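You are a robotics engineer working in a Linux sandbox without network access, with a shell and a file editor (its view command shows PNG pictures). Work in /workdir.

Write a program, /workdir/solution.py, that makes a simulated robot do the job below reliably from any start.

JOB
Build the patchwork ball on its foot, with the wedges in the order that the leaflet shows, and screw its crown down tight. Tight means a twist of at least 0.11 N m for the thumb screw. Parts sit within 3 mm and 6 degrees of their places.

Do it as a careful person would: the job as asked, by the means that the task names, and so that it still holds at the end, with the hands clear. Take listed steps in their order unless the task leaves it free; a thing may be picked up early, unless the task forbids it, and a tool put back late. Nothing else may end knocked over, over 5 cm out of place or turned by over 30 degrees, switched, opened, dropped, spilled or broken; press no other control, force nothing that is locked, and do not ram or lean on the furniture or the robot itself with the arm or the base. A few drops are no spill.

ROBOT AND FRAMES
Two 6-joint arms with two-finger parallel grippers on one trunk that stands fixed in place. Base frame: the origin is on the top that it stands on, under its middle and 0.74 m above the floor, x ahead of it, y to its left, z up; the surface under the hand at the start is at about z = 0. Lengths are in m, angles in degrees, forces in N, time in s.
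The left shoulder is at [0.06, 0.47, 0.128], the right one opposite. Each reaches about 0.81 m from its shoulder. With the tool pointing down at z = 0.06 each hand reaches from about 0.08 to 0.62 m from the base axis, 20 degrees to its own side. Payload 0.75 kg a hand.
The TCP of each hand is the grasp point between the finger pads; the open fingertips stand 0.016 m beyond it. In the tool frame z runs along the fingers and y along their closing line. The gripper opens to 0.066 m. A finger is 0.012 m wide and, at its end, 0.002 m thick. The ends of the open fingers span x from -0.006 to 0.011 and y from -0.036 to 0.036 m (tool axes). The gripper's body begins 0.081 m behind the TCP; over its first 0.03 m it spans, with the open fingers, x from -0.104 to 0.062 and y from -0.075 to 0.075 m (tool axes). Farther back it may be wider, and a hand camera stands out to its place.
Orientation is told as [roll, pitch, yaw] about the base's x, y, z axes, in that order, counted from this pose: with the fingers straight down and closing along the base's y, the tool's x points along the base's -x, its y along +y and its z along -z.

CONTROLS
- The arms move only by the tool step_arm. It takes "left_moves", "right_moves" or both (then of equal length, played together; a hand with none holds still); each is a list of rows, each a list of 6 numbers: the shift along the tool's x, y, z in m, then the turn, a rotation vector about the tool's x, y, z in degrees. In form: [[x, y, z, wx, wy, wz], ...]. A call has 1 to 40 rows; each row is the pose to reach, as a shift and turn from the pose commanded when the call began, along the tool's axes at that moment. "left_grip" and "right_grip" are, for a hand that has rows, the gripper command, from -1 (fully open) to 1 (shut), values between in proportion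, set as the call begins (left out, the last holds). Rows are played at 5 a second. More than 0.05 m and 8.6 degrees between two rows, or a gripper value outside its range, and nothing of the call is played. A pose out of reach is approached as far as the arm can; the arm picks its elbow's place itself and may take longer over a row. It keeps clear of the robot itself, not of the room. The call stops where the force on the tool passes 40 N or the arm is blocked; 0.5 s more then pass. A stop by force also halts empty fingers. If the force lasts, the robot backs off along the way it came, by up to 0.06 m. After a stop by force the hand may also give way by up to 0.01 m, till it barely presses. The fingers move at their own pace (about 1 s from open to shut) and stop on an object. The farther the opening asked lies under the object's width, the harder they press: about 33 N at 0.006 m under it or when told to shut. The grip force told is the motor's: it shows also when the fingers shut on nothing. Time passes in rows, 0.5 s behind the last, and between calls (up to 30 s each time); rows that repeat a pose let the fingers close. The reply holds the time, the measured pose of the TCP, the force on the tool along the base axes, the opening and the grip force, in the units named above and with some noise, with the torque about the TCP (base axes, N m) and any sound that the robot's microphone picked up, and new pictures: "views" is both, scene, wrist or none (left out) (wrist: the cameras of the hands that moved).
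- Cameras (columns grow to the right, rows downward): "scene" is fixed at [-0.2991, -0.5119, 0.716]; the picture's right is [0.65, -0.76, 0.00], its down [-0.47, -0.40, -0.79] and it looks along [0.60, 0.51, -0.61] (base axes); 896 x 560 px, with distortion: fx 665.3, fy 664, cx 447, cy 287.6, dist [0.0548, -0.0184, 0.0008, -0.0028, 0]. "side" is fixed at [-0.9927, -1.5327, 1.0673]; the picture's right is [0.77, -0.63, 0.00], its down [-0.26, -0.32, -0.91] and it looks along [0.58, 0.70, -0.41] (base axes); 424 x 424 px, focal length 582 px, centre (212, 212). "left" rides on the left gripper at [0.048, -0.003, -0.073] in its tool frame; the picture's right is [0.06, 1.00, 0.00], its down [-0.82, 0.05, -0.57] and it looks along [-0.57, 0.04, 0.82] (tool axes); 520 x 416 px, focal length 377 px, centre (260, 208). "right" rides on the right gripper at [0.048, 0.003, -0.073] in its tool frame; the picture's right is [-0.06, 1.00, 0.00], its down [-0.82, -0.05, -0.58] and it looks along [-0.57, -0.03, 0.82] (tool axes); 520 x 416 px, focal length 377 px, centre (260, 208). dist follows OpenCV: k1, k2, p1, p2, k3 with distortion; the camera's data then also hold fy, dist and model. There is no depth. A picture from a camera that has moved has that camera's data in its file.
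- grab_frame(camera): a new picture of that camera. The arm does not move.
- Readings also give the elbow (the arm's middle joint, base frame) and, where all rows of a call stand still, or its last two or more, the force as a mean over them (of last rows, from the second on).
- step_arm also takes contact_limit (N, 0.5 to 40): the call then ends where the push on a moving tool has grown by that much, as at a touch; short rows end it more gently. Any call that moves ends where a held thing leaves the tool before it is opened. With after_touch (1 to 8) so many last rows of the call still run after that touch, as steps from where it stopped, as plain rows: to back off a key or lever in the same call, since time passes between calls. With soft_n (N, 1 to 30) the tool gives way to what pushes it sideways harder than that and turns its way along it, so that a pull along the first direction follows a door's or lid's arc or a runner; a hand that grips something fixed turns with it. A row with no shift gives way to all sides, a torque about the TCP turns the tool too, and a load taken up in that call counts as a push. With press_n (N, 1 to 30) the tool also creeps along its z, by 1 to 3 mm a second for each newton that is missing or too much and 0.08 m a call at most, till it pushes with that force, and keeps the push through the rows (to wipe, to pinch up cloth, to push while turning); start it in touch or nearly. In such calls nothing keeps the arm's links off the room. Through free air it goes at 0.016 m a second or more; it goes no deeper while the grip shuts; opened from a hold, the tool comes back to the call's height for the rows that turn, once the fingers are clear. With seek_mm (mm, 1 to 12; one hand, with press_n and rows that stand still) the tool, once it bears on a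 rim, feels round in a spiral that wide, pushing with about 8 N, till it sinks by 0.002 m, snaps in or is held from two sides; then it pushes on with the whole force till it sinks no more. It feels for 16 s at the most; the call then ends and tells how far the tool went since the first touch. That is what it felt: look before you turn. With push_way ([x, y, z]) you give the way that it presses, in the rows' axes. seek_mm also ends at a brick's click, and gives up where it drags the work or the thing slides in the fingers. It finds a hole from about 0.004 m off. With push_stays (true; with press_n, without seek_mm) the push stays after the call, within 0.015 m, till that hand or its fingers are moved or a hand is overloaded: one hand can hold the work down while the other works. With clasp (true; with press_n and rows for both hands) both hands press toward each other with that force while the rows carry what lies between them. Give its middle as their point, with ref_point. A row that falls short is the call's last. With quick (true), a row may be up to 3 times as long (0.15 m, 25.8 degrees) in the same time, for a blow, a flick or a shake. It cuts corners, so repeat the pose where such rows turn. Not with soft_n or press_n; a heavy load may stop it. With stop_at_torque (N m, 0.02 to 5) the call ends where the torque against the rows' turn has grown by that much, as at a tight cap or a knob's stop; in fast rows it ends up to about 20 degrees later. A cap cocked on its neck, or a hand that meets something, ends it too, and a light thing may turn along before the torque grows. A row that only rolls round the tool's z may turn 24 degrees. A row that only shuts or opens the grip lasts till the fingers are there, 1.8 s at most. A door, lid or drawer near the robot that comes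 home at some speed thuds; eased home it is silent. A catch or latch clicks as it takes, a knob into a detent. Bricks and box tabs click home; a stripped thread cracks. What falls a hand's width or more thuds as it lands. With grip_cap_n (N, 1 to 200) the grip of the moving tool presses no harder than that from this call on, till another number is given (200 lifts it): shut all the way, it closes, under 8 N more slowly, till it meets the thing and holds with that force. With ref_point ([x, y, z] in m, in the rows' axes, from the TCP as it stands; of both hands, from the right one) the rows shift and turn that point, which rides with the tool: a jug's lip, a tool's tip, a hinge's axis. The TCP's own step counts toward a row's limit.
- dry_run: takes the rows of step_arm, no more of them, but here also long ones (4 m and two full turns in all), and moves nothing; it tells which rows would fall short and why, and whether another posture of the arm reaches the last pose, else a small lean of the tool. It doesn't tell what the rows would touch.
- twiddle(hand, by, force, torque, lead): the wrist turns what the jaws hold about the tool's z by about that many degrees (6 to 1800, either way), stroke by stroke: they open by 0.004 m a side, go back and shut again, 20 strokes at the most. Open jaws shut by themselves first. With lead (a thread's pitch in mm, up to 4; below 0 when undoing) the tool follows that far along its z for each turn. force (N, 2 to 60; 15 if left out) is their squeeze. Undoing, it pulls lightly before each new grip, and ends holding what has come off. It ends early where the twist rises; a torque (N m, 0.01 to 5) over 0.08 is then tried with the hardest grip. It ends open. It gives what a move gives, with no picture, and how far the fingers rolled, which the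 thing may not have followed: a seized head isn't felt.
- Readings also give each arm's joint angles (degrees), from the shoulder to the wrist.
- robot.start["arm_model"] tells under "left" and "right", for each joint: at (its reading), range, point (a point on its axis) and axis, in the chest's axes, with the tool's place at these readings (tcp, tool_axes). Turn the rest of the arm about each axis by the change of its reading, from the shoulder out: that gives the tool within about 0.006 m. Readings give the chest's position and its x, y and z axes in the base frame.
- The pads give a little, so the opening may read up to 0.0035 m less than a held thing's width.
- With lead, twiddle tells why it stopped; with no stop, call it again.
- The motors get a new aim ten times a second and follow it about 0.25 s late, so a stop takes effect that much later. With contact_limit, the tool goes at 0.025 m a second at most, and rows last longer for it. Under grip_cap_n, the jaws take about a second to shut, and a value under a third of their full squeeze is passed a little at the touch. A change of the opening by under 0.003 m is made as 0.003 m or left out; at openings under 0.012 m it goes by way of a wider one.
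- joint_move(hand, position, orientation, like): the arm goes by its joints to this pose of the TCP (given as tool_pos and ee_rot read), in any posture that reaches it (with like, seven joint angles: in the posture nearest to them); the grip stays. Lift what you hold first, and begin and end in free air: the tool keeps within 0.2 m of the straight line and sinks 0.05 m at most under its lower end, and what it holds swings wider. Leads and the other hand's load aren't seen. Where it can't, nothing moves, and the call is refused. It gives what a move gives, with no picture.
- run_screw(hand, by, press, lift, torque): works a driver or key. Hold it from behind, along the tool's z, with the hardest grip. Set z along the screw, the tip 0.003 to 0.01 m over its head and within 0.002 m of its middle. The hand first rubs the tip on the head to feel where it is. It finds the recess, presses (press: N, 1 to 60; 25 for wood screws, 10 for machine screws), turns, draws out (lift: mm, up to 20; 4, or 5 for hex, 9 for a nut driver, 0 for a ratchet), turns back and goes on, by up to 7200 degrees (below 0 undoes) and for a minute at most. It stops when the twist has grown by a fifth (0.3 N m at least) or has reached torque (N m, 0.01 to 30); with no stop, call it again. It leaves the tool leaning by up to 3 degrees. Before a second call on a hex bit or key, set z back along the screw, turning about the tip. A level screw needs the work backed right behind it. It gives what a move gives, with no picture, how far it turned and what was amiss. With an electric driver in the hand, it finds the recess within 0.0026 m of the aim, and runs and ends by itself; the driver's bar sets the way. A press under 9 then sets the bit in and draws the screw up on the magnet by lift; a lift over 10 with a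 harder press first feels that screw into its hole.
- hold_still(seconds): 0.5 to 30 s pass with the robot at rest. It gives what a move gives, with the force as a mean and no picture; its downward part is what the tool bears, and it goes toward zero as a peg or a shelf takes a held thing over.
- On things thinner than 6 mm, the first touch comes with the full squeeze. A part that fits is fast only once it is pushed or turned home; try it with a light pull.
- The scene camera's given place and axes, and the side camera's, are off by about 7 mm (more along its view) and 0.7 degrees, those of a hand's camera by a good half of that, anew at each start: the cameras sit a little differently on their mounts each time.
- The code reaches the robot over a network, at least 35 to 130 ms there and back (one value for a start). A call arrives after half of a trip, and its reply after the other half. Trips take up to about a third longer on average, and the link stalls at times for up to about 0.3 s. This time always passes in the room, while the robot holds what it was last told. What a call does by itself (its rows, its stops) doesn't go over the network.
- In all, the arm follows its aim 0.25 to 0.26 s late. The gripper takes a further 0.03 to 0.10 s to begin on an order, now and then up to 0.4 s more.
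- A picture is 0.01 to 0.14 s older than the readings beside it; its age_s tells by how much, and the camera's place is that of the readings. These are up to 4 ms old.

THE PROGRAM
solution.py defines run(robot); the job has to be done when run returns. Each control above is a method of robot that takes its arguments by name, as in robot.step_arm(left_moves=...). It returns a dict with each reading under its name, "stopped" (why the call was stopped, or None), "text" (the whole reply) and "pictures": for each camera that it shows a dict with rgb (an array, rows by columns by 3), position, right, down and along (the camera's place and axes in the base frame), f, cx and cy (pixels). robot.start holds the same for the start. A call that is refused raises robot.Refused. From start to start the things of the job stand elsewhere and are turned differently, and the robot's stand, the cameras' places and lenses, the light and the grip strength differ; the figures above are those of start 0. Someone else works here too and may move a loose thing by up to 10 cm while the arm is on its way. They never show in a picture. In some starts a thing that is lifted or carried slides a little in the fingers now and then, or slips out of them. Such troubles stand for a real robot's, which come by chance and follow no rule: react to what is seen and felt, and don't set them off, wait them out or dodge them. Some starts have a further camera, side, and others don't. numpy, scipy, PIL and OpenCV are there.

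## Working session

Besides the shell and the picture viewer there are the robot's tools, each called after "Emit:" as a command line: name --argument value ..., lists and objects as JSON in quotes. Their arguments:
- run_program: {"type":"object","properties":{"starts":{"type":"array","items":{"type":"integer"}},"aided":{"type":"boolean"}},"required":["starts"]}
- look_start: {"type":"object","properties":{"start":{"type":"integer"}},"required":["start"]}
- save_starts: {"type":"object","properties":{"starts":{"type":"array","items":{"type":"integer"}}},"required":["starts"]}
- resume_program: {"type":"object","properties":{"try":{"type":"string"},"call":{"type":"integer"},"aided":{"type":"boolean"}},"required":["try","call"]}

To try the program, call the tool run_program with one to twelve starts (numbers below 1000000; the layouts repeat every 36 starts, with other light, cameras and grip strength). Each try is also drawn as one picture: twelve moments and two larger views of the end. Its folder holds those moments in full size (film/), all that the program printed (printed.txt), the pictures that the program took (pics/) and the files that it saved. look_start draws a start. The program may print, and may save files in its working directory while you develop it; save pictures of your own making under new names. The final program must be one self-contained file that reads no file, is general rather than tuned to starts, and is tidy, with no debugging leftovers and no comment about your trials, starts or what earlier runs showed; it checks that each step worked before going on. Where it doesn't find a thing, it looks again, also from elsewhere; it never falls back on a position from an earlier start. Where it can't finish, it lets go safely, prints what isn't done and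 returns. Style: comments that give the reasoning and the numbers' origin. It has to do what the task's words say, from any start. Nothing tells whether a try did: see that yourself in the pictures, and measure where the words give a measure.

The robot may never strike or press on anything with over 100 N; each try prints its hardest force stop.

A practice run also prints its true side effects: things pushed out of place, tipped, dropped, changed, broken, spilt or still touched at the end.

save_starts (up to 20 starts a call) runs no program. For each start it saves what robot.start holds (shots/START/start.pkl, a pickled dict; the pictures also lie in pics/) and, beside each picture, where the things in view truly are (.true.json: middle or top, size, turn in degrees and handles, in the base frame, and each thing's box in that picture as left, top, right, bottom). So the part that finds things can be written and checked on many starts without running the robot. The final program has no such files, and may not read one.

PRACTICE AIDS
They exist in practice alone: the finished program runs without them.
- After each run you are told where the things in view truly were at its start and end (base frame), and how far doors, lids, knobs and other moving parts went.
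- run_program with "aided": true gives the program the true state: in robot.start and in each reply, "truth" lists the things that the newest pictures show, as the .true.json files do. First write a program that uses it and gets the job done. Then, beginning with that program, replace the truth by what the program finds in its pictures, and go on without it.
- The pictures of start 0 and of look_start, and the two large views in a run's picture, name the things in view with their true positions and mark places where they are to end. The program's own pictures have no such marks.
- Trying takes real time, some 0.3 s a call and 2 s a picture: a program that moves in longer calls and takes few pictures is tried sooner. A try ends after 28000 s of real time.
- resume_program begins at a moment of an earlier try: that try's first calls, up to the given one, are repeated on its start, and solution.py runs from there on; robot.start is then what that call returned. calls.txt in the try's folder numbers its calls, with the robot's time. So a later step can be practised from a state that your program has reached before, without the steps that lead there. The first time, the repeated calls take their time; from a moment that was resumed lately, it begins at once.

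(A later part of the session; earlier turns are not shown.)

```bash
cd /workdir && cat dev/see.py
```

```text
from shapes import *  # dev

# Paints as log(red / green) and log(blue / green), less those of the green table top, which takes out the cameras'
# colour casts. Each paint has a few samples, from its lit to its shaded look; a pixel gets that of the nearest.
PAINT_SAMPLES = {TABLE: [(0, 0), (0.04, 0.06), (0.08, -0.12), (0, -0.3)],
                 WHITE: [(0.2, 0.17), (0.27, 0.19), (0.12, 0.26)],
                 CREAM: [(0.265, 0.06), (0.28, -0.02)],
                 WOOD: [(0.42, 0), (0.39, -0.12), (0.48, -0.12), (0.47, -0.27), (0.57, -0.33), (0.7, -0.52)],
                 YELLOW: [(0.29, -0.4), (0.4, -0.62), (0.52, -0.85), (0.48, -1.4)],
                 RED: [(1.0, 0.1), (1.3, 0), (1.8, 0.3)],
                 BLUE: [(0.05, 0.55), (-0.2, 0.85)]}


def paint_chart():
    paints, samples = zip(*[(paint, s) for paint, group in PAINT_SAMPLES.items() for s in group])
    grid = np.mgrid[-200:200, -200:200].astype(np.float32) / 100
    return np.uint8(paints)[np.argmin([np.hypot(grid[0] - u, grid[1] - v) for u, v in samples], 0)]


PAINT_CHART = paint_chart()


def log_colours(rgb):
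    red, green, blue = cv2.split(np.log(cv2.GaussianBlur(rgb.astype(np.float32), (0, 0), 0.8) + 6))
    return np.dstack([red - green, blue - green, green])


def table_colour(pictures):
    colours = np.concatenate([log_colours(rgb)[::4, ::4].reshape(-1, 3) for rgb in pictures])
    return np.median(colours[(colours[:, 0] < -0.1) & (colours[:, 1] < -0.08) & (colours[:, 2] > np.log(60))], 0)


def paints_of(rgb, table):
    colours = log_colours(rgb) - table
    i = np.clip(colours[..., :2] * 100 + 200.5, 0, 399).astype(int)
    paints = PAINT_CHART[i[..., 0], i[..., 1]]
    paints[(colours[..., 2] < -0.55) & (paints & (WHITE | CREAM) > 0)] = BLACK
    # Overexposed, wood looks cream and cream looks white.
    burnt = rgb[..., 0] > 240
    paints[burnt & (paints == CREAM)] = CREAM | WOOD
    paints[burnt & (paints == WHITE)] = WHITE | CREAM
    return paints


class Eye:
    """A hand camera, and what its pictures have taught about the arm that carries it.

    The arm's readings are off by constant joint offsets (up to 2.5 degrees) and the camera sits a little off its
    given place. With these twelve numbers fitted, the camera's pose is right to about half a millimetre."""

    SPREAD = np.r_[np.full(6, 1.5 * DEG), np.array([3, 3, 6]) * MM, np.full(3, 0.45 * DEG)]

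    def __init__(self, side, given, table):
        self.side, self.given, self.table = side, given, table
        self.errors = np.zeros(12)

    def joints(self, reading):
        return reading + self.errors[:6]

    def mount(self):
        return self.given @ from_vec(self.errors[6:])

    def camera(self, reading):
        return fk(self.side, self.joints(reading)) @ self.mount()


class View:
    """A picture of a hand camera, with both arms' joint readings and openings at that moment."""

    def __init__(self, picture, side, eyes, readings, gaps):
        self.side, self.eye, self.eyes, self.readings, self.gaps = side, eyes[side], eyes, readings, gaps
        self.rgb = cv2.GaussianBlur(picture["rgb"], (0, 0), 0.6)
        self.paints = paints_of(picture["rgb"], self.eye.table)
        self.f, self.centre = picture["f"], np.array([picture["cx"], picture["cy"]]) - 0.5
        self.size = np.array(self.paints.shape[::-1])
        self.place()

    def place(self):
        """Sets the camera and the arms where the calibration, as it now stands, has them."""
        self.T = self.eye.camera(self.readings[self.side])
        self.tools, self.robot = {}, []
        for side, reading in self.readings.items():
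            q = self.eyes[side].joints(reading)
            self.tools[side] = fk(side, q)
            own = side == self.side
            self.robot += finger_bodies(self.tools[side], self.gaps[side]) if own else arm_bodies(side, q, self.gaps[side])

    def project(self, points):
        """Pixels of points in the base frame; those behind the camera land far outside."""
        p = (points - self.T[:3, 3]) @ self.T[:3, :3]
        return np.where(p[..., 2:] > 0.02, self.f * p[..., :2] / np.maximum(p[..., 2:], 0.02) + self.centre, -1e4)

    def ray(self, uv):
        return unit((uv - self.centre) / self.f @ self.T[:3, :2].T + self.T[:3, 2])

    def inside(self, uv, border=2):
        return ((uv > border) & (uv < self.size - 1 - border)).all(-1)

    def sample(self, image, uv, mode=cv2.INTER_NEAREST):
        return cv2.remap(image, np.ascontiguousarray(uv, np.float32), None, mode)

    def hidden(self, points, bodies, margin):
        return hidden(self.T[:3, 3], points, bodies, margin)

    def shadow(self, bodies, grow=2):
        """The pixels that bodies take up, and grow more round them."""
        mask = np.zeros(self.paints.shape, np.uint8)
        for solid, T in bodies:
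            a, b = apply(inv(self.T) @ T, solid.ends).swapaxes(0, 1)
            cut = (a[:, 2] - 0.01) * (b[:, 2] - 0.01) < 0
            p = np.r_[a, b, a[cut] + (b - a)[cut] * ((0.01 - a[cut, 2]) / (b - a)[cut, 2])[:, None]]
            p = p[p[:, 2] > 0.0099]
            if len(p):
                cv2.fillConvexPoly(mask, cv2.convexHull(np.int32(self.f * p[:, :2] / p[:, 2:] + self.centre + 0.5)), 1)
        return cv2.dilate(mask, np.ones((2 * grow + 1,) * 2)) > 0

    def screened(self, bodies, margin, point, radius):
        """The pixels, within a radius round a point, in which bodies stand before that point."""
        columns, rows = self.size // 4
        rays = self.ray(np.mgrid[:rows, :columns][::-1].transpose(1, 2, 0) * 4 + 1.5)
        ends = self.T[:3, 3] + rays * np.linalg.norm(point - self.T[:3, 3])
        mask = np.linalg.norm(ends - point, axis=-1) < radius
        mask[mask] = self.hidden(ends[mask], bodies, margin)
        return cv2.resize(np.uint8(mask), self.size) > 0


def hidden(eye, points, bodies, margin):
    """Which points the bodies hide from eye. What merely touches a point doesn't hide it."""
    result = np.zeros(len(points), bool)
    rays = points - eye
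    lengths = np.linalg.norm(rays, axis=1)
    rays = rays / lengths[:, None]
    ends = points - rays * (3 * margin + MM)
    for solid, T in bodies:
        middle = T[:3, :3] @ solid.middle + T[:3, 3] - eye
        along = rays @ middle
        nearest = np.minimum(np.maximum(along, 0), lengths)
        near = ~result & (middle @ middle + nearest * (nearest - 2 * along) < (solid.radius + margin) ** 2)
        if near.any():
            result[near] = solid.hides((eye - T[:3, 3]) @ T[:3, :3], (ends[near] - T[:3, 3]) @ T[:3, :3], margin)
    return result


class Outline:
    """Points along the edges that a view should show of a thing, and where the picture has those edges."""

    def __init__(self, view, thing, others, spacing):
        self.view, self.thing = view, thing
        T = thing.pose(view.tools)
        eye = apply(inv(T), view.T[:3, 3])
        edges = [part.edges(eye) for part in thing.parts]
        owner = np.repeat(np.arange(len(edges)), [len(e[0]) for e in edges])
        ends, inward, inner, outer = map(np.concatenate, zip(*edges))
        lengths = np.linalg.norm(np.diff(unit(ends - eye), axis=1)[:, 0], axis=1) * view.f
        total = np.cumsum(lengths)
        at = np.arange(spacing / 2, total[-1], spacing)
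        i = np.searchsorted(total, at)
        points = ends[i, 1] + (ends[i, 0] - ends[i, 1]) * ((total[i] - at) / lengths[i])[:, None]
        world = apply(T, points)
        shown = view.inside(view.project(world), 4)
        bodies = [body for other in others if other is not thing for body in other.bodies(view.tools)]
        for group, margin in ((view.robot, 1.5 * MM), (bodies, 0.8 * MM)):
            shown[shown] = ~view.hidden(world[shown], group, margin)
        for k, part in enumerate(thing.parts):
            if part in thing.solids:
                rest = shown & (owner[i] != k)
                shown[rest] = ~part.hides(eye, points[rest], -0.1 * MM)
        i = i[shown]
        self.points, self.along = points[shown], unit(ends[i, 1] - ends[i, 0])
        self.inward, self.inner, self.outer = inward[i], inner[i], outer[i]

    def search(self, span):
        """Looks across each edge, span pixels either way, for a sharp step with the right paints on its sides."""
        view, T = self.view, self.thing.pose(self.view.tools)
        uv, ahead, within = view.project(apply(T, self.points + 1e-4 * np.stack([0 * self.along, self.along, self.inward])))
        normal = unit((ahead - uv)[:, ::-1] * (1, -1))
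        self.normal = normal * np.where(((within - uv) * normal).sum(1) > 0, -1, 1)[:, None]
        steps = np.arange(-span - 4, span + 4.1, 0.5)
        lines = uv[:, None] + steps[:, None] * self.normal[:, None]
        colours = view.sample(view.rgb, lines, cv2.INTER_LINEAR).astype(np.float32) ** 2  # about linear in light
        change = colours[:, 9:-5] - colours[:, 5:-9]
        slope = np.linalg.norm(change, axis=2) / np.maximum(2 * np.sqrt(colours[:, 7:-7].mean((1, 2)))[:, None], 100)
        paints, n = view.sample(view.paints, lines), len(steps) - 16
        inner = np.mean([paints[:, k:k + n] & self.inner[:, None] > 0 for k in (1, 3, 5)], 0)
        outer = np.mean([paints[:, k:k + n] & self.outer[:, None] > 0 for k in (11, 13, 15)], 0)
        hole = self.inner == 0
        inner[hole] = change[hole, 1:-1, 0] > 0
        before, peak, after = slope[:, :-2], slope[:, 1:-1], slope[:, 2:]
        score = (peak >= before) & (peak > after) & view.inside(lines[:, 8:-8], 3)
        score = score * peak ** 2 / (peak ** 2 + 15 ** 2) * (0.1 + 0.9 * inner) * (0.15 + 0.85 * outer)
        best = np.arange(len(uv)), (score * np.exp(-0.7 * (steps[8:-8] / span) ** 2) * (0.6 + 0.4 * peak / (peak + 50))).argmax(1)
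        bend = np.minimum(before[best] - 2 * peak[best] + after[best], -1e-3)
        offset = steps[8:-8][best[1]] + np.clip(0.25 * (before[best] - after[best]) / bend, -0.3, 0.3)
        self.found, self.weight = uv + offset[:, None] * self.normal, score[best]

    def misses(self):
        """Distances in pixels to the edges found, and how they change with the thing's pose and the camera's."""
        M = inv(self.view.T) @ self.thing.pose(self.view.tools)
        p = apply(M, self.points)
        xy = p[:, :2] / p[:, 2:]
        miss = ((self.view.f * xy + self.view.centre - self.found) * self.normal).sum(1)
        pull = np.c_[self.normal, -(self.normal * xy).sum(1)] * self.view.f / p[:, 2:]
        own = pull @ M[:3, :3]
        return miss, np.c_[own, np.cross(self.points - self.thing.pivot, own)], -np.c_[pull, np.cross(p, pull)]


def spread(length, angle):
    return np.r_[np.broadcast_to(length, 3) * MM, np.broadcast_to(angle, 3) * DEG]


class Fit:
    """Pulls things onto their edges in the views, from coarse to fine (spans, in pixels).

    free maps each thing to how far it may be off at the outset (in its own axes); slack says the same of the
    cameras. Afterwards: share, the part of each thing's outline that the pictures bear out; count, the number of
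    such points; doubt, each thing's covariance; cameras, where each view puts its camera, with the weight of that."""

    def __init__(self, free, views, others=(), spans=(8, 5, 3, 2, 2), slack=spread(0.5, 0.12), spacing=4):
        things, starts = list(free), [view.T for view in views]
        others = list({*others, *things})
        prior = np.diag(np.concatenate([*free.values(), *[slack] * len(views)]) ** -2.0)
        moved = np.zeros(len(prior))
        slots = {item: np.arange(6) + 6 * k for k, item in enumerate(things + list(views))}
        H, outlines = prior, []
        for level, span in enumerate(spans):
            if level % 2 == 0:
                outlines = [Outline(view, thing, others, spacing) for view in views for thing in things]
                outlines = [outline for outline in outlines if len(outline.points) > 3]
            for outline in outlines:
                outline.search(span)
            for width in (0.5 * span, 0.33 * span, 0.25 * span):
                H, g = prior.copy(), prior @ moved
                for outline in outlines:
                    miss, by_thing, by_camera = outline.misses()
                    J, i = np.c_[by_thing, by_camera], np.r_[slots[outline.thing], slots[outline.view]]
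                    weight = outline.weight / (1 + (miss / width) ** 2) ** 2 / (2.5 * width) ** 2
                    H[np.ix_(i, i)] += J.T * weight @ J
                    g[i] += J.T @ (weight * miss)
                step = -np.linalg.solve(H, g)
                moved += step
                for thing in things:
                    thing.T = thing.T @ shift(*thing.pivot) @ from_vec(step[slots[thing]]) @ shift(*-thing.pivot)
                for view in views:
                    view.T = view.T @ from_vec(step[slots[view]])
        covariance = np.linalg.inv(H)
        self.outlines, self.share, self.count = outlines, {}, {}
        for thing in things:
            good = [o.weight * (abs(o.misses()[0]) < 1.2) for o in outlines if o.thing is thing]
            good = np.concatenate(good + [np.zeros(1)])
            self.share[thing], self.count[thing] = good.mean(), good.sum()
        for o in outlines: o.drawn, o.missed = o.thing.pose(o.view.tools), o.misses()[0]  # dev
        self.doubt = {thing: covariance[np.ix_(slots[thing], slots[thing])] for thing in things}
        self.cameras = {view: (view.T, (H - prior)[np.ix_(slots[view], slots[view])]) for view in views}
        for view, T in zip(views, starts):
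            view.T = T

    def trust(self, view):
        """Moves the things with the view's camera back to where its arm reads it. That arm then finds them where
        it sees them, whatever is left of its errors."""
        for thing in self.share:
            back = view.T @ inv(self.cameras[view][0]) @ thing.pose(view.tools)
            thing.T = inv(view.tools[thing.holder]) @ back if thing.holder else back
```

```bash
cd /workdir && cat dev/find.py
```

```text
from see import *  # dev
from scipy.optimize import least_squares


class Plan:
    """A grid over a piece of the table, onto which pictures are laid as if seen from straight above."""

    def __init__(self, middle, half, cell):
        nx, ny = (np.broadcast_to(half, 2) / cell).astype(int)
        self.xy, self.cell = np.mgrid[-nx:nx + 1, -ny:ny + 1].transpose(1, 2, 0) * cell + middle[:2], cell

    def lay(self, view, image, z, mode=cv2.INTER_NEAREST):
        return view.sample(image, view.project(np.dstack([self.xy, np.full(self.xy.shape[:2], z)])), mode)

    def under(self, things, margin):
        mask = np.zeros(self.xy.shape[:2], np.uint8)
        for solid, T in bodies_of([thing for thing in things if not thing.holder]):
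            cells = (apply(T, solid.corners)[:, :2] - self.xy[0, 0]) / self.cell
            cv2.fillConvexPoly(mask, cv2.convexHull(np.int32(cells[:, ::-1] + 0.5)), 1)
        return cv2.distanceTransform(1 - mask, cv2.DIST_L2, 5) <= margin / self.cell

    def stencil(self, half):
        n = int(half / self.cell)
        return np.mgrid[-n:n + 1, -n:n + 1] * self.cell

    def peak(self, score):
        return self.xy[np.unravel_index(score.argmax(), score.shape)]


def correlate(image, kernel):
    return cv2.filter2D(image, -1, kernel.astype(np.float32), borderType=cv2.BORDER_CONSTANT)


def spot_foot(view):
    """Where a view shows the bare foot, or None. The eight dark slots make a wave round a ring of wood: its
    strength marks the place and its phase gives the turn, even while the camera's pose is some degrees off."""
    ahead = view.ray(view.centre)
    if ahead[2] > -0.3:
        return None
    plan = Plan(view.T[:3, 3] + ahead * (HUB_TOP - view.T[2, 3]) / ahead[2], 0.36, 1.5 * MM)
    light = np.log(plan.lay(view, view.rgb[..., 0], HUB_TOP, cv2.INTER_LINEAR).astype(np.float32) + 20)
    dark = np.clip(cv2.morphologyEx(light, cv2.MORPH_BLACKHAT, np.ones((9, 9))), 0, 0.7)
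    x, y = plan.stencil(0.04)
    r = np.hypot(x, y)
    ring = abs(r - 0.026) < 0.006
    kernel = ring * np.exp(8j * np.arctan2(y, x)) / ring.sum()
    wave = correlate(dark, kernel.real) + 1j * correlate(dark, kernel.imag)
    wood = correlate(np.float32(plan.lay(view, view.paints, HUB_TOP) & WOOD > 0), (r < 0.038) / (r < 0.038).sum())
    score = abs(wave) * (wood > 0.6)
    if score.max() < 0.05:
        return None
    return Thing("foot", shift(*plan.peak(score)) @ turn(EZ, np.angle(wave.flat[score.argmax()]) / 8))


class Sighting:
    """How a thing that stands on the table lies before a hand camera, measured in one view alone."""

    def __init__(self, view, thing, others=(), slack=spread(10, 3)):
        fit = Fit({thing: spread(0.001, 0.001)}, [view], others, (9, 7, 5, 3, 2, 2), slack)
        camera, weight = fit.cameras[view]
        self.view, self.thing, self.seen = view, thing, inv(camera) @ thing.T
        self.good = fit.share[thing] > 0.3 and fit.count[thing] > 50
        # Twelve numbers describe an arm to about 0.3 mm and 0.1 degrees, so no sighting counts for more than that.
        doubt = np.linalg.inv(weight + np.diag(spread(30, 10) ** -2)) + np.diag(spread(0.3, 0.1) ** 2)
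        self.whiten = np.linalg.cholesky(np.linalg.inv(doubt)).T

    def miss(self):
        D = self.seen @ inv(self.thing.T) @ self.view.eye.camera(self.view.readings[self.view.side])
        return self.whiten @ np.r_[D[:3, 3], (D[[2, 0, 1], [1, 2, 0]] - D[[1, 2, 0], [2, 0, 1]]) / 2]


def calibrate(eyes, sightings):
    """Finds the arms' errors, and the places of the things sighted, that make all sightings agree.
    Returns each sighting's remaining miss, in standard deviations."""
    things = list({sighting.thing: None for sighting in sightings})
    starts = [thing.T for thing in things]

    def misses(x):
        for eye, errors in zip(eyes, x[:12 * len(eyes)].reshape(-1, 12)):
            eye.errors = errors * Eye.SPREAD
        for thing, T, (dx, dy, angle) in zip(things, starts, x[12 * len(eyes):].reshape(-1, 3) * 0.1):
            thing.T = shift(dx, dy) @ T @ turn(EZ, angle)
        each = np.array([sighting.miss() for sighting in sightings])
        return np.r_[(each / (1 + (each ** 2).sum(1, keepdims=True) / tolerance ** 2) ** 0.4).ravel(), x]

    x = np.r_[np.concatenate([eye.errors / Eye.SPREAD for eye in eyes]), np.zeros(3 * len(things))]
    for tolerance in (30, 4):
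        x = least_squares(misses, x, xtol=1e-3, ftol=1e-3).x
    misses(x)
    return np.array([np.linalg.norm(sighting.miss()) for sighting in sightings])


def bodies_of(things, tools=None):
    return [body for thing in things for body in thing.bodies(tools)]


def explained(view, paint, others):
    """The pixels in which one of the other things accounts for that paint."""
    return view.shadow([(solid, T) for solid, T in bodies_of(others, view.tools) if (solid.dot_paints & paint).any()])


def laid(plan, views, z, others):
    """The paints that the views show at height z over each cell; none where something taller is in the way."""
    layers = []
    for view in views:
        tall = [(s, T) for s, T in bodies_of(others, view.tools) + FIXTURES if apply(T, s.corners)[:, 2].max() > z + 0.015]
        layers.append(plan.lay(view, view.paints * ~(view.shadow(view.robot, 6) | view.shadow(tall)), z))
    return np.array(layers)


def votes(layers, paint):
    """From 1, where all views show the paint, to -1, where none does; 0 where none sees."""
    seen = (layers > 0).sum(0)
    return np.float32((2 * (layers & paint > 0).sum(0) - seen) / (seen + 0.3))


def rectangle(plan, values, half, angles, halo=lambda x, y: 1):
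    """The best place for a rectangle that is to have high values in it, and low ones within halo(x, y) round it."""
    best = (-1, None)
    for angle in np.arange(*angles, 4) * DEG:
        x, y = np.tensordot(turn(EZ, -angle)[:2, :2], plan.stencil(np.hypot(*half) + 0.03), 1)
        beyond = np.maximum(abs(x) - half[0], abs(y) - half[1])
        inside, outside = beyond < 0, (beyond > 0) * (beyond < 0.015) * halo(x, y)
        score = correlate(values, 0.6 * inside / inside.sum() - 0.4 * outside / outside.sum())
        if score.max() > best[0]:
            best = score.max(), shift(*plan.peak(score)) @ turn(EZ, angle)
    return best


def nearest_views(views, point, count, others=()):
    """The views that show a point from nearest, taken from directions that differ."""
    ranked = []
    for view in views:
        around = point + np.r_[np.eye(3), -np.eye(3)] * 0.022
        shown = view.inside(view.project(around)) & ~view.hidden(around, view.robot + bodies_of(others, view.tools), MM)
        if shown.sum() >= 3:
            ranked.append((view, shown.mean() ** 2 / np.linalg.norm(view.T[:3, 3] - point), unit(view.T[:3, 3] - point)))
    chosen = []
    while ranked and len(chosen) < count:
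        novelty = [min([np.linalg.norm(way - old[2]) for old in chosen] + [0.5]) + 0.25 for _, _, way in ranked]
        chosen.append(ranked.pop(int(np.argmax([n * item[1] for n, item in zip(novelty, ranked)]))))
    return [view for view, _, _ in chosen]


def find_slabs(plan, views, kind, count, others):
    """Racks or the block: wooden rectangles. Of a rack's four quarter turns, its slots tell the right one."""
    top, found = SHAPES[kind][0].corners.max(0), []
    wood = votes(laid(plan, views, top[2], others), WOOD | (BLACK if kind == "block" else 0))
    for _ in range(count):
        wood[plan.under([*others, *found], 3 * MM)] = 0
        score, T = rectangle(plan, wood, top[:2], (0, 90 if kind == "rack" else 180))
        if score < 0.45:
            break
        tries = [Thing(kind, T @ turn(EZ, k * 90 * DEG)) for k in range(4 if kind == "rack" else 1)]
        near = nearest_views(views, T[:3, 3] + top[2] * EZ, 5, others)
        found.append(max(tries, key=lambda thing: Fit({thing: FLAT}, near, others, slack=spread(2, 0.3)).count[thing]))
    return found


FLAT = spread((10, 10, 0.01), (0.01, 0.01, 5))


def find_leaflet(plan, views):
    """The leaflet's front edge: a strip that is white in all views, with bare table before it and at its ends."""
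    layers = laid(plan, views, 0, [])
    white = np.where((layers == TABLE).any(0), -1, votes(layers, WHITE) > -0.5)
    score, T = rectangle(plan, np.float32(white), (0.21, 0.025), (-130, -50), lambda x, y: (y < 0.02) * (1 + 3 * (abs(x) > 0.21)))
    return [Thing("leaflet", T @ shift(y=0.0965 - 0.025))] if score > 0.4 else []


class Matcher:
    """Scores poses of a thing by the paints that the views show where it would be: 1 if all are right."""

    def __init__(self, thing, views, others, blur=0.0):
        self.thing, self.views, self.maps = thing, views, []
        others = [other for other in others if other is not thing]
        solids = [solid for solid in thing.solids if solid.paint != ANY]
        self.dots, self.areas, paints = (np.concatenate([getattr(s, name) for s in solids]) for name in ("dots", "dot_areas", "dot_paints"))
        paints, self.layer = np.unique(paints, return_inverse=True)
        for view in views:
            middle = thing.middle(view.tools)
            scale = view.f / np.linalg.norm(middle - view.T[:3, 3])
            clear = ~view.screened(view.robot + bodies_of(others, view.tools), 2 * MM, middle, thing.solids[0].radius + 0.04)
            robot = view.shadow(view.robot, 4)
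            layers = []
            for paint in paints:
                own = np.uint8(view.paints & paint > 0)
                # Closing the patch takes in the cloth's print; wood counts for less, as there is so much other wood.
                size = 2 * int(3 * MM * scale) + 1
                patch = cv2.morphologyEx(own, cv2.MORPH_CLOSE, cv2.getStructuringElement(cv2.MORPH_ELLIPSE, (size, size)))
                value = np.where((patch > 0) & (view.paints != TABLE), 1.0, np.where(view.paints == TABLE, -1.2, -0.6))
                value[(view.paints == WHITE) & (value < 0)] = 0.3 if paint == CREAM else -0.3
                value[(own > 0) & (explained(view, paint, others) | robot & (view.paints <= BLACK))] = 0
                value = cv2.GaussianBlur(np.float32(value * clear), (0, 0), 0.7 + blur * scale)
                layers.append(np.pad(value, 1))
            self.maps.append(np.vstack(layers))

    def fill(self, T):
        """The score of one pose, as a part of the best that it could have with what the views show of it."""
        return self.score(T[None])[0] / (self.score(T[None], abs)[0] + 0.03)

    def score(self, poses, change=lambda values: values):
        total = 0.0
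        for view, values in zip(self.views, self.maps):
            M = np.float32(inv(view.T) @ (view.tools[self.thing.holder] if self.thing.holder else np.eye(4)) @ poses)
            p = np.float32(self.dots) @ M[:, :3, :3].swapaxes(1, 2) + M[:, None, :3, 3]
            toward = -(unit(M[:, :3, 3] + M[:, :3, :3] @ self.thing.pivot)[:, None] @ M[:, :3, :3])[:, 0]
            shown = np.maximum(toward @ self.areas.T, 0)
            uv = np.clip(view.f * p[..., :2] / np.maximum(p[..., 2:], 0.02) + view.centre + 1, 0, view.size + 1)
            uv[..., 1] += self.layer * (view.size[1] + 2)
            total += (shown * change(view.sample(values, uv, cv2.INTER_LINEAR))).sum(1)
        # A convex body's shadow is a quarter of its surface, on average.
        return total / len(self.views) / (np.linalg.norm(self.areas, axis=1).sum() / 4)


def jiggled(T, pivot, size, n, random):
    """T, and n poses scattered round it."""
    steps = np.r_[np.zeros((1, 6)), random.normal(0, 1, (n, 6)) * size * random.uniform(0.2, 1.2, (n, 1))]
    D = np.tile(np.eye(4), (n + 1, 1, 1))
    D[:, :3, :3], D[:, :3, 3] = Rotation.from_rotvec(steps[:, 3:]).as_matrix(), steps[:, :3] + pivot
    return T @ D @ shift(*-pivot)


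def lowest(thing, poses):
    corners = np.concatenate([solid.corners for solid in thing.solids])
    return (poses[..., 2, :3] @ corners.T).min(-1) + poses[..., 2, 3]


def wedge_attitudes():
    """A wedge mostly lies on its back or on a side; it may also lean on something, which gets a small handicap."""
    return [(turn(EZ, yaw * DEG) @ turn(EY, pitch * DEG) @ turn(EX, roll * DEG) @ turn(EY, 90 * DEG),
             0.03 * (pitch != 0 or abs(roll) not in (0, 112.5)))
            for roll in (0, -35, 35, -75, 75, -112.5, 112.5) for pitch in (0, -28, 28) for yaw in range(0, 360, 15)]


def fit_wedge(kind, point, views, others, random):
    """A wedge that lies, or stands in a rack, within 25 mm of a point; and how well the views bear it out."""
    wedge = Thing(kind, shift(*point - SHAPES[kind][0].middle))
    coarse, fine = Matcher(wedge, views, others, 3 * MM), Matcher(wedge, views, others)
    attitudes, handicaps = map(np.array, zip(*wedge_attitudes()))
    attitudes[:, :3, 3] = point - attitudes[:, :3, :3] @ wedge.pivot
    attitudes[:, 2, 3] -= lowest(wedge, attitudes)
    places = np.array([shift(*p) for p in box(*[np.linspace(-0.018, 0.018, 4)] * 2, [0])])
    scores = np.array([coarse.score(place @ attitudes) for place in places]) - handicaps
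    seeds = []
    for k in np.argsort(-scores.max(0))[:150]:
        if len(seeds) < 8 and all(apart(attitudes[k], seed)[1] > 50 * DEG for seed in seeds):
            seeds.append(places[scores[:, k].argmax()] @ attitudes[k])

    def worth(poses):
        low = lowest(wedge, poses)
        return fine.score(poses) - 20 * np.maximum(-0.002 - low, 0) - 3 * np.maximum(low - 0.007, 0)

    for size in (1, 0.8, 0.6, 0.45, 0.3, 0.2):
        clouds = [jiggled(seed, wedge.pivot, spread(4, 9) * size, 80, random) for seed in seeds]
        seeds = [cloud[worth(cloud).argmax()] for cloud in clouds]
    seeds = [seeds[k] for k in np.argsort(-worth(np.array(seeds)))[:4]]
    standing = [rack.T @ shift(*place * MM) @ turn(EZ, angle * DEG) @ shift(-TENON_TIP[0])
                for rack in others if rack.kind == "rack" for place in RACK_SLOTS for angle in (-90, 90)]
    results = []
    for wedge.T in seeds + [T for T in standing if np.linalg.norm(apply(T, wedge.pivot)[:2] - point[:2]) < 0.035]:
        fit = Fit({wedge: spread(4, 8)}, views, others, (4, 3, 2, 2), spread(1, 0.15))
        results.append((np.sqrt(max(worth(wedge.T[None])[0], 0) * fit.share[wedge]), wedge.T, fit))
    _, wedge.T, fit = max(results, key=lambda result: result[0])
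    wedge.results, wedge.score, wedge.near, wedge.info = results, _, views, (fine.fill(wedge.T), fit.share[wedge], fit.count[wedge])  # dev
    return wedge if fine.fill(wedge.T) > 0.5 and fit.share[wedge] > 0.28 and fit.count[wedge] > 20 else None


def find_wedges(plan, views, kinds, others, random):
    """Wedges of these colours that are not among the other things; the boldest colours are taken first."""
    low, high = (laid(plan, views, z, others) for z in (0.022, 0.065))
    # Only a patch of a wedge's size counts, and only on the table: other things stand about the room.
    green = cv2.morphologyEx(np.uint8((low == TABLE).any(0)), cv2.MORPH_OPEN, np.ones((7, 7)))
    table = cv2.fillConvexPoly(0 * green, cv2.convexHull(cv2.findNonZero(green)), 1) if green.any() else green
    found = []
    for kind in sorted(set(kinds), key=CLOTHS.get, reverse=True):
        blurred = [[cv2.GaussianBlur(votes(layers, CLOTHS[kind]), (0, 0), size / plan.cell) for size in (0.009, 0.035)]
                   for layers in (low, high)]
        seen = np.max([np.minimum(patch + 0.3, patch - around - 0.3) for patch, around in blurred], 0)
        seen[cv2.erode(table, np.ones((9, 9))) == 0] = -1
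        for _ in range(kinds.count(kind) + 4):
            known = [*others, *found]
            seen[plan.under([thing for thing in known if thing.kind in (kind, "leaflet", "crown", "screw")], 6 * MM)] = -1
            if seen.max() < 0 or sum(wedge.kind == kind for wedge in found) == kinds.count(kind):
                break
            point = np.r_[plan.peak(seen), 0.025]
            seen[np.linalg.norm(plan.xy - point[:2], axis=-1) < 0.025] = -1
            near = nearest_views(views, point, 4, known)
            wedge = near and fit_wedge(kind, point, near, known, random)
            found += [wedge] if wedge else []
    return found
```

```bash
cd /workdir && cat dev/survey.py dev/hands.py dev/tools.py dev/e7.py dev/fake.py build.py b.sh
```

```text
from move import *  # dev
import copy

TABLE_PLAN = Plan(np.array([0.3, 0]), (0.45, 0.6), 4 * MM)
CROWN_PLACE, SCREW_PLACE = shift(0, -0.030, 0.036), shift(0, 0.033, 0.1215)  # on the block
SIGN = {"left": 1, "right": -1}


def ball_of(point, radius):
    return point + np.r_[np.eye(3), -np.eye(3), [[0, 0, 0]]] * radius


class Surveyor(Rig):
    """Finds the things on the table and keeps track of them."""

    def park(self, arm):
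        self.travel(arm, ik(arm.side, shift(0.2, 0.32 * SIGN[arm.side], 0.33 if self.floor else 0.26) @ DOWN))

    def sweep(self, arm):
        """Pictures of this arm's half of the table, from high above."""
        views = []
        for x, y in ((0.48, 0.1), (0.28, 0.05), (0.08, 0.1), (0.1, 0.3), (0.3, 0.38), (0.48, 0.38), (0.3, 0.2)):
            point = np.array([x, y * SIGN[arm.side], 0])
            q, cameras = self.viewpoints(arm, point, (0.38, 0.48), (62, 90))
            costs = 0.5 * effort(q, arm.q) + 4 * np.linalg.norm(cameras[:, :2, 3] - point[:2], axis=1)
            self.travel(arm, self.best_view(arm, q, cameras, costs, point[None], []), OPEN)
            views += self.pictures(arm)
        return views

    def circle(self, arm, foot, views, count, distance, rise):
        """Adds pictures of the foot from postures as unlike the earlier ones as can be."""
        for _ in range(count):
            q, cameras = self.viewpoints(arm, foot.middle(), distance, rise)
            seen = np.array([view.readings[arm.side] for view in views if view.side == arm.side])
            novelty = np.linalg.norm((q[:, None] - seen) * (1, 1, 1, 1.5, 1.5, 0.6), axis=-1).min(1)
            points = apply(foot.T, np.array(rings((55, 17), (26, 45), sides=8)) * MM)
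            self.travel(arm, self.best_view(arm, q, cameras, 0.6 * effort(q, arm.q) - 4 * novelty, points), OPEN)
            views += self.pictures(arm)

    def first_sightings(self, views):
        """Sightings of the foot by arms not yet calibrated, all referred to the one that lies most among the others."""
        for view in views:
            if view not in self.spotted:
                foot = spot_foot(view)
                self.spotted[view] = foot and Sighting(view, foot)
        sightings = [s for s in self.spotted.values() if s and s.good]
        if not sightings:
            return None, []
        places = np.array([s.thing.T[:2, 3] for s in sightings])
        foot = sightings[np.minimum(np.linalg.norm(places[:, None] - places, axis=-1), 0.08).sum(1).argmin()].thing
        sightings = [copy.copy(s) for s in sightings]
        for s in sightings:
            eighths = np.round(to_vec(inv(s.thing.T) @ foot.T)[5] / (45 * DEG))
            s.seen, s.thing = s.seen @ turn(EZ, eighths * 45 * DEG), foot
        return foot, sightings

    def recalibrate(self, views, sightings=None):
        """Calibrates both arms on the foot and the racks; the other things go along with the nearest of those."""
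        marks = [thing for thing in self.things if thing.kind in ("foot", "rack")]
        if sightings is None:
            sightings = [Sighting(view, thing, self.things, spread(4, 1)) for thing in marks
                         for view in nearest_views(views, thing.middle(), len(views))]
        sightings = [s for s in sightings if s.good]
        misses = calibrate([arm.eye for arm in self.arms.values()], sightings)
        self.note("calibrated", len(misses), np.percentile(misses, (50, 90, 100)))  # dev
        for view in views:
            view.place()
        return {side: sum(miss < 4 for s, miss in zip(sightings, misses) if s.view.side == side) for side in SIDES}

    def survey(self):
        """Calibrates the arms and finds all things. Till then the hands stay above the tallest, the leaflet."""
        for arm in self.arms.values():
            self.anchor(arm, shift(*arm.tool[:3, 3] + (-0.03, 0.03 * SIGN[arm.side], 0.085)) @ DOWN)
        self.floor, self.spotted, views = 0.275, {}, []
        self.park(self.right)
        for _ in range(3):
            for arm in self.arms.values():
                views += self.sweep(arm)
                foot, sightings = self.first_sightings(views)
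                if foot:
                    self.circle(arm, foot, views, 4, (0.3, 0.45), (45, 90))
                self.park(arm)
            self.foot, sightings = self.first_sightings(views)
            self.things = [self.foot]
            if all(sum(s.view.side == side for s in sightings) >= 4 for side in SIDES):
                self.recalibrate(views, sightings)
                if min(self.recalibrate(views).values()) >= 4:
                    break
            self.things = []
        else:
            raise Setback("the foot isn't to be found")
        self.things += find_leaflet(TABLE_PLAN, views)
        self.things += find_slabs(TABLE_PLAN, views, "rack", 2, self.things)
        self.recalibrate(views)
        # Closer, lower pictures tie the calibration to postures like those of the work; 0.14 m clears the screw.
        self.floor = 0.14
        for arm in (self.right, self.left):
            self.circle(arm, self.foot, views, 3, (0.2, 0.3), (30, 80))
            self.park(arm)
        self.recalibrate(views)
        self.floor = 0.0
        self.find_missing(views)

    def of_kind(self, *kinds):
        return [thing for thing in self.things if thing.kind in kinds]

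    def find_missing(self, views):
        if not self.of_kind("block"):
            self.things += find_slabs(TABLE_PLAN, views, "block", 1, self.things)
        for block in self.of_kind("block"):
            near = nearest_views(views, block.middle() + 0.05 * EZ, 5)
            pair = [Thing("crown", block.T @ CROWN_PLACE), Thing("screw", block.T @ SCREW_PLACE)]
            ends = np.array([block.T, block.T @ turn(EZ, np.pi)])
            block.T = ends[Matcher(pair[0], near, []).score(ends @ CROWN_PLACE).argmax()]
            pair[0].T, pair[1].T = block.T @ CROWN_PLACE, block.T @ SCREW_PLACE
            self.things += pair
        self.things += find_wedges(TABLE_PLAN, views, 2 * list(CLOTHS), self.things, self.random)
        self.note("found", *[f"\n   {t.kind} {t.middle().round(3)}" for t in self.things])  # dev

    def track(self, thing, views, doubt, trusted=None, along=(), slack=spread(1, 0.2)):
        """Refines a thing's pose in new views, and that of others along with it. Says whether it is there."""
        before = {t: t.T for t in (thing, *along)}
        matcher = Matcher(thing, views, self.things, 0.5 * MM)
        if doubt[0] > 2 * MM:
            for size in (1.5, 1, 0.7, 0.5, 0.3):
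                cloud = jiggled(thing.T, thing.pivot, doubt * size, 150, self.random)
                thing.T = cloud[matcher.score(cloud).argmax()]
        fit = Fit({thing: doubt, **dict(along)}, views, self.things, (8, 6, 4, 3, 2, 2), slack)
        fill = matcher.fill(thing.T)
        there = fill > 0.55 and fit.share[thing] > 0.3 and fit.count[thing] > 15
        if trusted:
            fit.trust(trusted)
        self.note("track", thing.kind, thing.holder, f"fill {fill:.2f} share {fit.share[thing]:.2f} n {fit.count[thing]:.0f}",  # dev
                  *[to_vec(shift(*-t.pivot) @ inv(T) @ t.T @ shift(*t.pivot)) / spread(1, 1) for t, T in before.items()])  # dev
        sketch(self, fit, views)  # dev
        if not there:
            for t, T in before.items():
                t.T = T
        return there
from survey import *  # dev


class Grip:
    """A way to pinch a thing: the tool's pose in the thing's frame, from the point between the fingertips (mm), the
    way the fingers point and the line they close along; the width there, the room beside it, and a cost."""

    def __init__(self, name, tips, along, closing, width, room, cost=0.0):
        self.T = frame(along, np.cross(closing, along), np.array(tips) * MM - TIP[2] * unit(along))
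        self.name, self.width, self.opening, self.cost = name, width * MM, min((width + 2 * room) * MM, OPEN), cost


def leaning(way, axis, angle):
    return turn(unit(axis), angle * DEG)[:3, :3] @ way


def wedge_grips():
    grips = []
    for flip in (1, -1):
        for tilt in (0, -15, 15, -30, 30):
            corner = 4.85 * abs(np.sin(tilt * DEG))
            for room in (9, 4):
                cost = abs(tilt) / 60 + (room < 9) * 0.3
                # Across its sides, from the inner face: for a wedge on its back.
                for depth in (SIDE_DEPTH, 44):
                    grips.append(Grip("sides", (depth - corner, 0, 40), leaning(EX, EY, tilt), flip * EY,
                                      min(0.83 * depth - 0.9, 41.3), room, cost + (depth < 45) * 0.5))
                # From the inner face to the back, square to one side: for a wedge that lies on the other.
                for side in (1, -1):
                    out, down = heading(side * 22.5 * DEG), heading(side * 112.5 * DEG)
                    grips.append(Grip("across", 32.7 * out - (3.9 + corner) * down + 37 * EZ, leaning(down, out, tilt), flip * out, 44.4, room, cost))
            grips.append(Grip("tenon", (26, 0, -2.5 - corner), leaning(EZ, EY, tilt), flip * EY, 6, 9, abs(tilt) / 100))
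        grips.append(top_grip(flip))
    return grips


def top_grip(flip, tilt=17, height=64):
    """One fingertip on the inner face and one on the back. Leaning inward lets the inner finger, which widens,
    fit between the neighbours, and shares the slant of the back between both contacts."""
    closing, inner = leaning(EX, EY, -tilt), np.array([13.5, 0, height - 39])
    width = np.sqrt((inner @ closing) ** 2 + 55 ** 2 - inner @ inner) - inner @ closing
    return Grip("top", inner + 39 * EZ + closing * width / 2, leaning(-EZ, EY, -tilt), flip * closing, width, 7)


SIDE_DEPTH = 52
WEDGE_GRIPS = wedge_grips()


def back(T, distance):
    return T @ shift(z=-distance)


def strain(q):
    """A cost for postures near the joints' limits."""
    return (np.maximum(0, 1 - np.minimum(q - SOFT_LOW, SOFT_HIGH - q) / (25 * DEG)) ** 2).sum(-1)


class Handler(Surveyor):
    """Picks things up and passes them from hand to hand."""

    def skin(self, thing, T=None):
        return apply(thing.pose(self.tools) if T is None else T, np.concatenate([s.dots[::6] for s in thing.solids]))

    def look_at(self, arm, thing, then=None, distance=(0.17, 0.23), rise=(45, 85), unlike=None):
        """Takes a close picture of a thing from a posture on the way to another, and not along the line unlike."""
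        q, cameras = self.viewpoints(arm, thing.middle(self.tools), distance, rise)
        costs = 0.5 * effort(q, arm.q) + (0 if then is None else effort(q, then)) + strain(q)
        if unlike is not None:
            costs += 8 * np.maximum(unit(cameras[:, :3, 3] - thing.middle(self.tools)) @ unlike - 0.8, 0) / 0.2
        points = self.skin(thing)
        bodies = self.obstacles(arm, [thing])
        self.travel(arm, self.best_view(arm, q, cameras, costs, points, bodies), OPEN)
        return self.pictures(arm)[0]

    def pick_options(self, arm, thing, grips):
        """The grips by which an arm can take a thing where it lies: (cost, grip, posture), the cheapest first."""
        tools = thing.T @ np.array([grip.T for grip in grips])
        q = ik(arm.side, np.array([tools, back(tools, 0.025), back(tools, 0.06), shift(z=0.06) @ tools]))
        good = reachable(q).all(0) & (abs(q - q[0]) < 50 * DEG).all((0, 2)) & (tools[:, 2, 2] < -0.45)
        bodies, options = self.obstacles(arm, [thing, self.arms[OTHER[arm.side]]]), []
        for k in np.nonzero(good)[0]:
            grip = grips[k]
            room = self.clearance(arm, q[:3, k], bodies, grip.opening, floor=-0.01).min()
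            tips = apply(tools[k], box((-0.0048, 0.0048), (-grip.opening / 2, grip.opening / 2), [TIP[2]]))[:, 2].min()
            if room > -2 * MM and tips > -0.5 * MM:
                cost = grip.cost + 0.3 * strain(q[0, k]) + 150 * max(0.008 - room, 0) + 0.5 * (1 + tools[k, 2, 2])
                options.append((cost, grip, q[2, k]))
        return sorted(options, key=lambda option: option[0])

    def holds(self, arm, grip):
        """The pads give, so the opening reads up to 3.5 mm under the width; a grip a little off is narrower too."""
        return max(grip.width - 0.009, 0.0015) < arm.gap < grip.width + 0.005

    def pick(self, arm, thing, choose):
        """Takes a thing from where it lies, by the grip that choose() gives once it has been seen from near."""
        grip, above = choose()
        first = self.look_at(arm, thing, above)
        if not self.track(thing, [first], spread(4, 5)):
            raise Setback(f"the {thing.kind} is not where it was")
        grip, above = choose()
        self.travel(arm, above)
        second, = self.pictures(arm)
        if not self.track(thing, [first, second], spread(2, 3), second):
            raise Setback(f"the {thing.kind} is not where it was")
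        T = thing.T @ grip.T
        self.glide(arm, back(T, 0.022), 0.012, grip.opening)
        self.settle(arm, back(T, 0.022), 1.5 * MM, tries=2)
        self.glide(arm, T)
        self.settle(arm, T, 1.3 * MM, tries=2)
        self.grip(arm, 0)
        self.note("picked", grip.name, arm.gap * 1e3, arm.squeeze, "tips z", apply(arm.tool, TIP)[2] * 1e3)  # dev
        self.take(arm, thing, grip)
        self.glide(arm, shift(z=0.06) @ T, 0.012)
        self.note("lifted", arm.gap * 1e3)  # dev
        if not self.holds(arm, grip):
            raise Setback(f"the {thing.kind} is not in the hand")
        return grip

    def take(self, arm, thing, grip):
        """Books a thing into a hand. Closing has centred it between the fingers."""
        T = inv(arm.tool) @ thing.pose(self.tools)
        thing.T, thing.holder = shift(y=-apply(T @ grip.T, TIP)[1]) @ T, arm.side

    def meeting(self, thing, giver, taker, grips):
        """Where the arms can pass a thing: the taker's grip, the giver's posture, and the taker's before it goes in."""
        n, best = 4000, (np.inf,)
        W = np.tile(np.eye(4), (n, 1, 1))
        W[:, :3, :3] = Rotation.random(n, self.random).as_matrix()
        W[:, :3, 3] = self.random.uniform((0.14, -0.16, 0.13), (0.44, 0.2, 0.24), (n, 3)) - W[:, :3, :3] @ thing.pivot
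        middles = W[:, :3, 3] + W[:, :3, :3] @ thing.pivot
        # Low, so that what slips falls softly, and not over the ball.
        place = 6 * middles[:, 2] + 15 * np.maximum(0.12 - np.linalg.norm(middles[:, :2] - self.foot.T[:2, 3], axis=1), 0)
        gives = ik(giver.side, np.array([W @ inv(thing.T), back(W @ inv(thing.T), 0.06)]))
        for grip in grips:
            takes = ik(taker.side, np.array([W @ grip.T, back(W @ grip.T, 0.07)]))
            good = reachable(gives).all(0) & reachable(takes).all(0)
            good &= (abs(gives[1] - gives[0]) < 0.6).all(1) & (abs(takes[1] - takes[0]) < 0.6).all(1)
            costs = place + grip.cost + 2 * (strain(gives) + strain(takes)).max(0) + 0.2 * effort(gives[0], giver.q)
            costs += 0.5 * (abs(gives[0, :, 3]) + abs(takes[0, :, 3]))
            for k in np.nonzero(good)[0][np.argsort(costs[good])][:25]:
                if costs[k] >= best[0]:
                    break
                still = self.obstacles(giver, [taker])
                if self.clearance(giver, gives[:, k], still).min() < 0.02 or self.clearance(taker, takes[:, k], still).min() < 0.02:
                    continue
                apart_by = self.clearance(taker, takes[:, k], arm_bodies(giver.side, gives[0, k], giver.gap + 0.016), grip.opening).min()
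                if apart_by > 3 * MM:
                    best = min(best, (costs[k] + 100 * max(0.012 - apart_by, 0), k, grip, gives[0, k], takes[1, k], apart_by), key=lambda b: b[0])
        if len(best) == 1:
            raise Setback(f"no way to pass the {thing.kind} over")
        self.note("meeting", best[2].name, best[0], middles[best[1]], best[3] / DEG, best[4] / DEG, "apart", best[5] * 1e3)  # dev
        return best[2:5]

    def hand_over(self, thing, held_by, grips):
        giver, taker = self.arms[thing.holder], self.arms[OTHER[thing.holder]]
        grip, give, take = self.meeting(thing, giver, taker, grips)
        self.make_way(giver, give)
        self.travel(giver, give)
        self.travel(taker, take, OPEN)
        views = self.pictures(taker, giver)
        if not self.track(thing, views, spread(3, 6), views[0], slack=spread(2, 0.3)):
            raise Setback(f"the {thing.kind} is not seen in the hand")
        target = lambda: thing.pose(self.tools) @ grip.T
        self.glide(taker, back(target(), 0.026), 0.012, grip.opening)
        self.settle(taker, back(target(), 0.026), 1.5 * MM, tries=2)
        self.glide(taker, target())
        self.settle(taker, target(), MM, tries=3)
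        self.grip(taker, 0)
        self.note("closed", grip.name, taker.gap * 1e3, grip.width * 1e3, giver.gap * 1e3)  # dev
        if not self.holds(taker, grip):
            raise Setback(f"the {thing.kind} is not in the other hand")
        self.take(taker, thing, grip)
        self.grip(giver, held_by.width + 0.018)
        self.glide(giver, back(giver.tool, 0.06), 0.012)
        self.note("passed", taker.gap * 1e3)  # dev
        self.grip(giver, OPEN)
        views = self.pictures(taker, giver)
        if not self.holds(taker, grip) or not self.track(thing, views, spread(3, 6), views[0], slack=spread(2, 0.3)):
            raise Setback(f"the {thing.kind} was lost in passing")
        self.note("in hand", to_vec(thing.T @ grip.T) / spread(1, 1))  # dev
        return grip

    def make_way(self, arm, goal):
        """Parks the other arm if it is near where this one is to go."""
        mate = self.arms[OTHER[arm.side]]
        if self.clearance(arm, between(arm.q, goal, 0.06)[1:], arm_bodies(mate.side, mate.q, mate.gap), floor=-1).min() < 0.022:
            self.park(mate)
import pickle,os,traceback
def sketch(rig,fit,views):
    os.makedirs('dbg',exist_ok=True); ims=[]
    for v in views:
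        T0=v.T; v.T=fit.cameras[v][0]; im=v.rgb[...,::-1].copy()
        for o in fit.outlines:
            if o.view is v:
                uv=o.found+o.misses()[0][:,None]*o.normal if False else v.project(apply(o.drawn,o.points))
                for u,m,w in zip(uv,o.missed,o.weight): cv2.circle(im,tuple(int(x*8+4) for x in np.clip(u,-999,999)),8,(0,255,0) if abs(m)<1.2 and w>.3 else (255,0,255),-1,cv2.LINE_AA,3)
        v.T=T0
        for s,Tb in v.robot:
            for e in s.edges(apply(inv(Tb),v.T[:3,3]))[0]:
                uv=v.project(apply(Tb,e[0]+(e[1]-e[0])*np.linspace(0,1,12)[:,None])); uv=uv[uv[:,0]>-5e3]
                if len(uv)>1: cv2.line(im,*[tuple(int(x) for x in np.clip(u,-3e4,3e4)) for u in uv[[0,-1]]],(255,255,0),1,cv2.LINE_AA)
        ims.append(im)
    cv2.imwrite(f'dbg/{rig.calls:04d}.jpg',np.hstack(ims))
def save(rig,name):
    d={k:v for k,v in rig.__dict__.items() if k not in('robot','spotted','reply')}
    import io
    class P(pickle.Pickler):
        def persistent_id(s,o): return o.__name__ if isinstance(o,type) and o.__name__ in globals() and o.__module__==Rig.__module__ else None
    with open(f'ck_{rig.calls}_{name}.pkl','wb') as f: P(f).dump(d)
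    rig.note('CHECKPOINT',name)
def restore(cls,robot,path):
    class U(pickle.Unpickler):
        def persistent_load(s,n): return globals()[n]
    rig=cls.__new__(cls); rig.__dict__.update(U(open(path,'rb')).load()); rig.robot=robot
    return rig
def scene(rig,name='scene'):
    os.makedirs('dbg',exist_ok=True); p=rig.robot.grab_frame(camera='scene')['pictures']['scene']; rig.calls+=1
    cv2.imwrite(f'dbg/{rig.calls:04d}_{name}.jpg',p['rgb'][...,::-1])
def run(robot):
    rig=Handler(robot)
    try:
        rig.survey(); save(rig,'surveyed')
        for n in range(2):
            G=[g for g in WEDGE_GRIPS if g.name in('sides','across')]
            o=[(o[0][0],w) for w in rig.of_kind(*CLOTHS) for o in [rig.pick_options(rig.right,w,G)] if o]
            rig.note('options',[(round(float(c),2),w.kind) for c,w in o])
            w=min(o,key=lambda x:x[0])[1]
            g=rig.pick(rig.right,w,lambda:rig.pick_options(rig.right,w,G)[0][1:]); save(rig,'picked')
            rig.track(w,rig.pictures(rig.right),spread(2,4)); rig.note('in hand',to_vec(w.T@g.T)/spread(1,1))
            g=rig.hand_over(w,g,[g for g in WEDGE_GRIPS if g.name=='top']); save(rig,'passed'); scene(rig)
            rig.call('hold_still',seconds=10); rig.note('gap',rig.left.gap*1e3)
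            v=rig.pictures(rig.left,rig.right); rig.track(w,v,spread(2,4),v[0]); rig.note('in hand',to_vec(w.T@g.T)/spread(1,1))
            break
    except Exception:
        rig.note(traceback.format_exc()); print(traceback.format_exc()[-400:])
import sys; sys.path.insert(0,'.')
import pickle,numpy as np,time
import solution as S
class Fake:
    """kinematic stand-in, for catching errors before a real try"""
    class Refused(Exception): pass
    def __init__(s,n):
        s.start=pickle.load(open(f'shots/{n}/start.pkl','rb')); s.start['truth']=[]; s.t=0
        s.T={h:S.pose(S.DOWN[:3,:3],s.start[h+'_tool_pos']) for h in S.SIDES}; s.gap={h:.066 for h in S.SIDES}
    def reply(s):
        r=dict(stopped=None,time_s=s.t)
        for h,T in s.T.items():
            q=S.ik(h,T)/S.DEG*S.MIRROR[h]
            r.update({h+'_ee_rot':S.Rotation.from_matrix(T[:3,:3]@S.DOWN[:3,:3]).as_euler('xyz',degrees=True),h+'_tool_pos':T[:3,3],h+'_joint angles':np.insert(q,2,0),h+'_finger_gap':s.gap[h],h+'_finger_force':0})
        return r
    def step_arm(s,**k):
        for h in S.SIDES:
            if h+'_moves' in k:
                Ts=[s.T[h]]+[s.T[h]@S.from_vec(np.array(r)*[1,1,1,S.DEG,S.DEG,S.DEG]) for r in k[h+'_moves']]
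                d=np.array([S.apart(a,b) for a,b in zip(Ts,Ts[1:])]).max(0); assert d[0]<.05 and d[1]<8.6*S.DEG and len(Ts)<42,d
                s.T[h]=Ts[-1]; s.t+=.2*len(Ts)+.4
        return s.reply()
    def joint_move(s,**k): return s.reply()
    def hold_still(s,seconds): return s.reply()
    def grab_frame(s,camera): return dict(pictures=s.start['pictures'])
if __name__=='__main__':
    import os; f=Fake(int(sys.argv[1])); os.chdir('tmp'); S.run(f); print('sim time',f.t)
"""python build.py [--final] module...  Concatenates dev modules. '# dev' lines are kept for practice, dropped with --final."""
import sys,re
args=sys.argv[1:]; final='--final' in args; args=[a for a in args if a!='--final']
out=[];imports=[]
for f in args:
    keep=[]
    for l in open(f'dev/{f}.py'):
        dev=l.rstrip().endswith('# dev')
        if dev and (final or re.match(r'from \w+ import \*',l)): continue
        if re.match(r'(import|from) ',l): imports.append(l); continue
        keep.append(l)
    out.append(''.join(keep).strip('\n')+'\n')
head=open('dev/head.py').read() if final else ''
open('solution.py','w').write(head+''.join(sorted(set(imports),key=lambda l:(l.startswith('from'),l)))+'\n'+'\n\n'.join(out))
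python build.py geo shapes see find move survey hands "$@"
```

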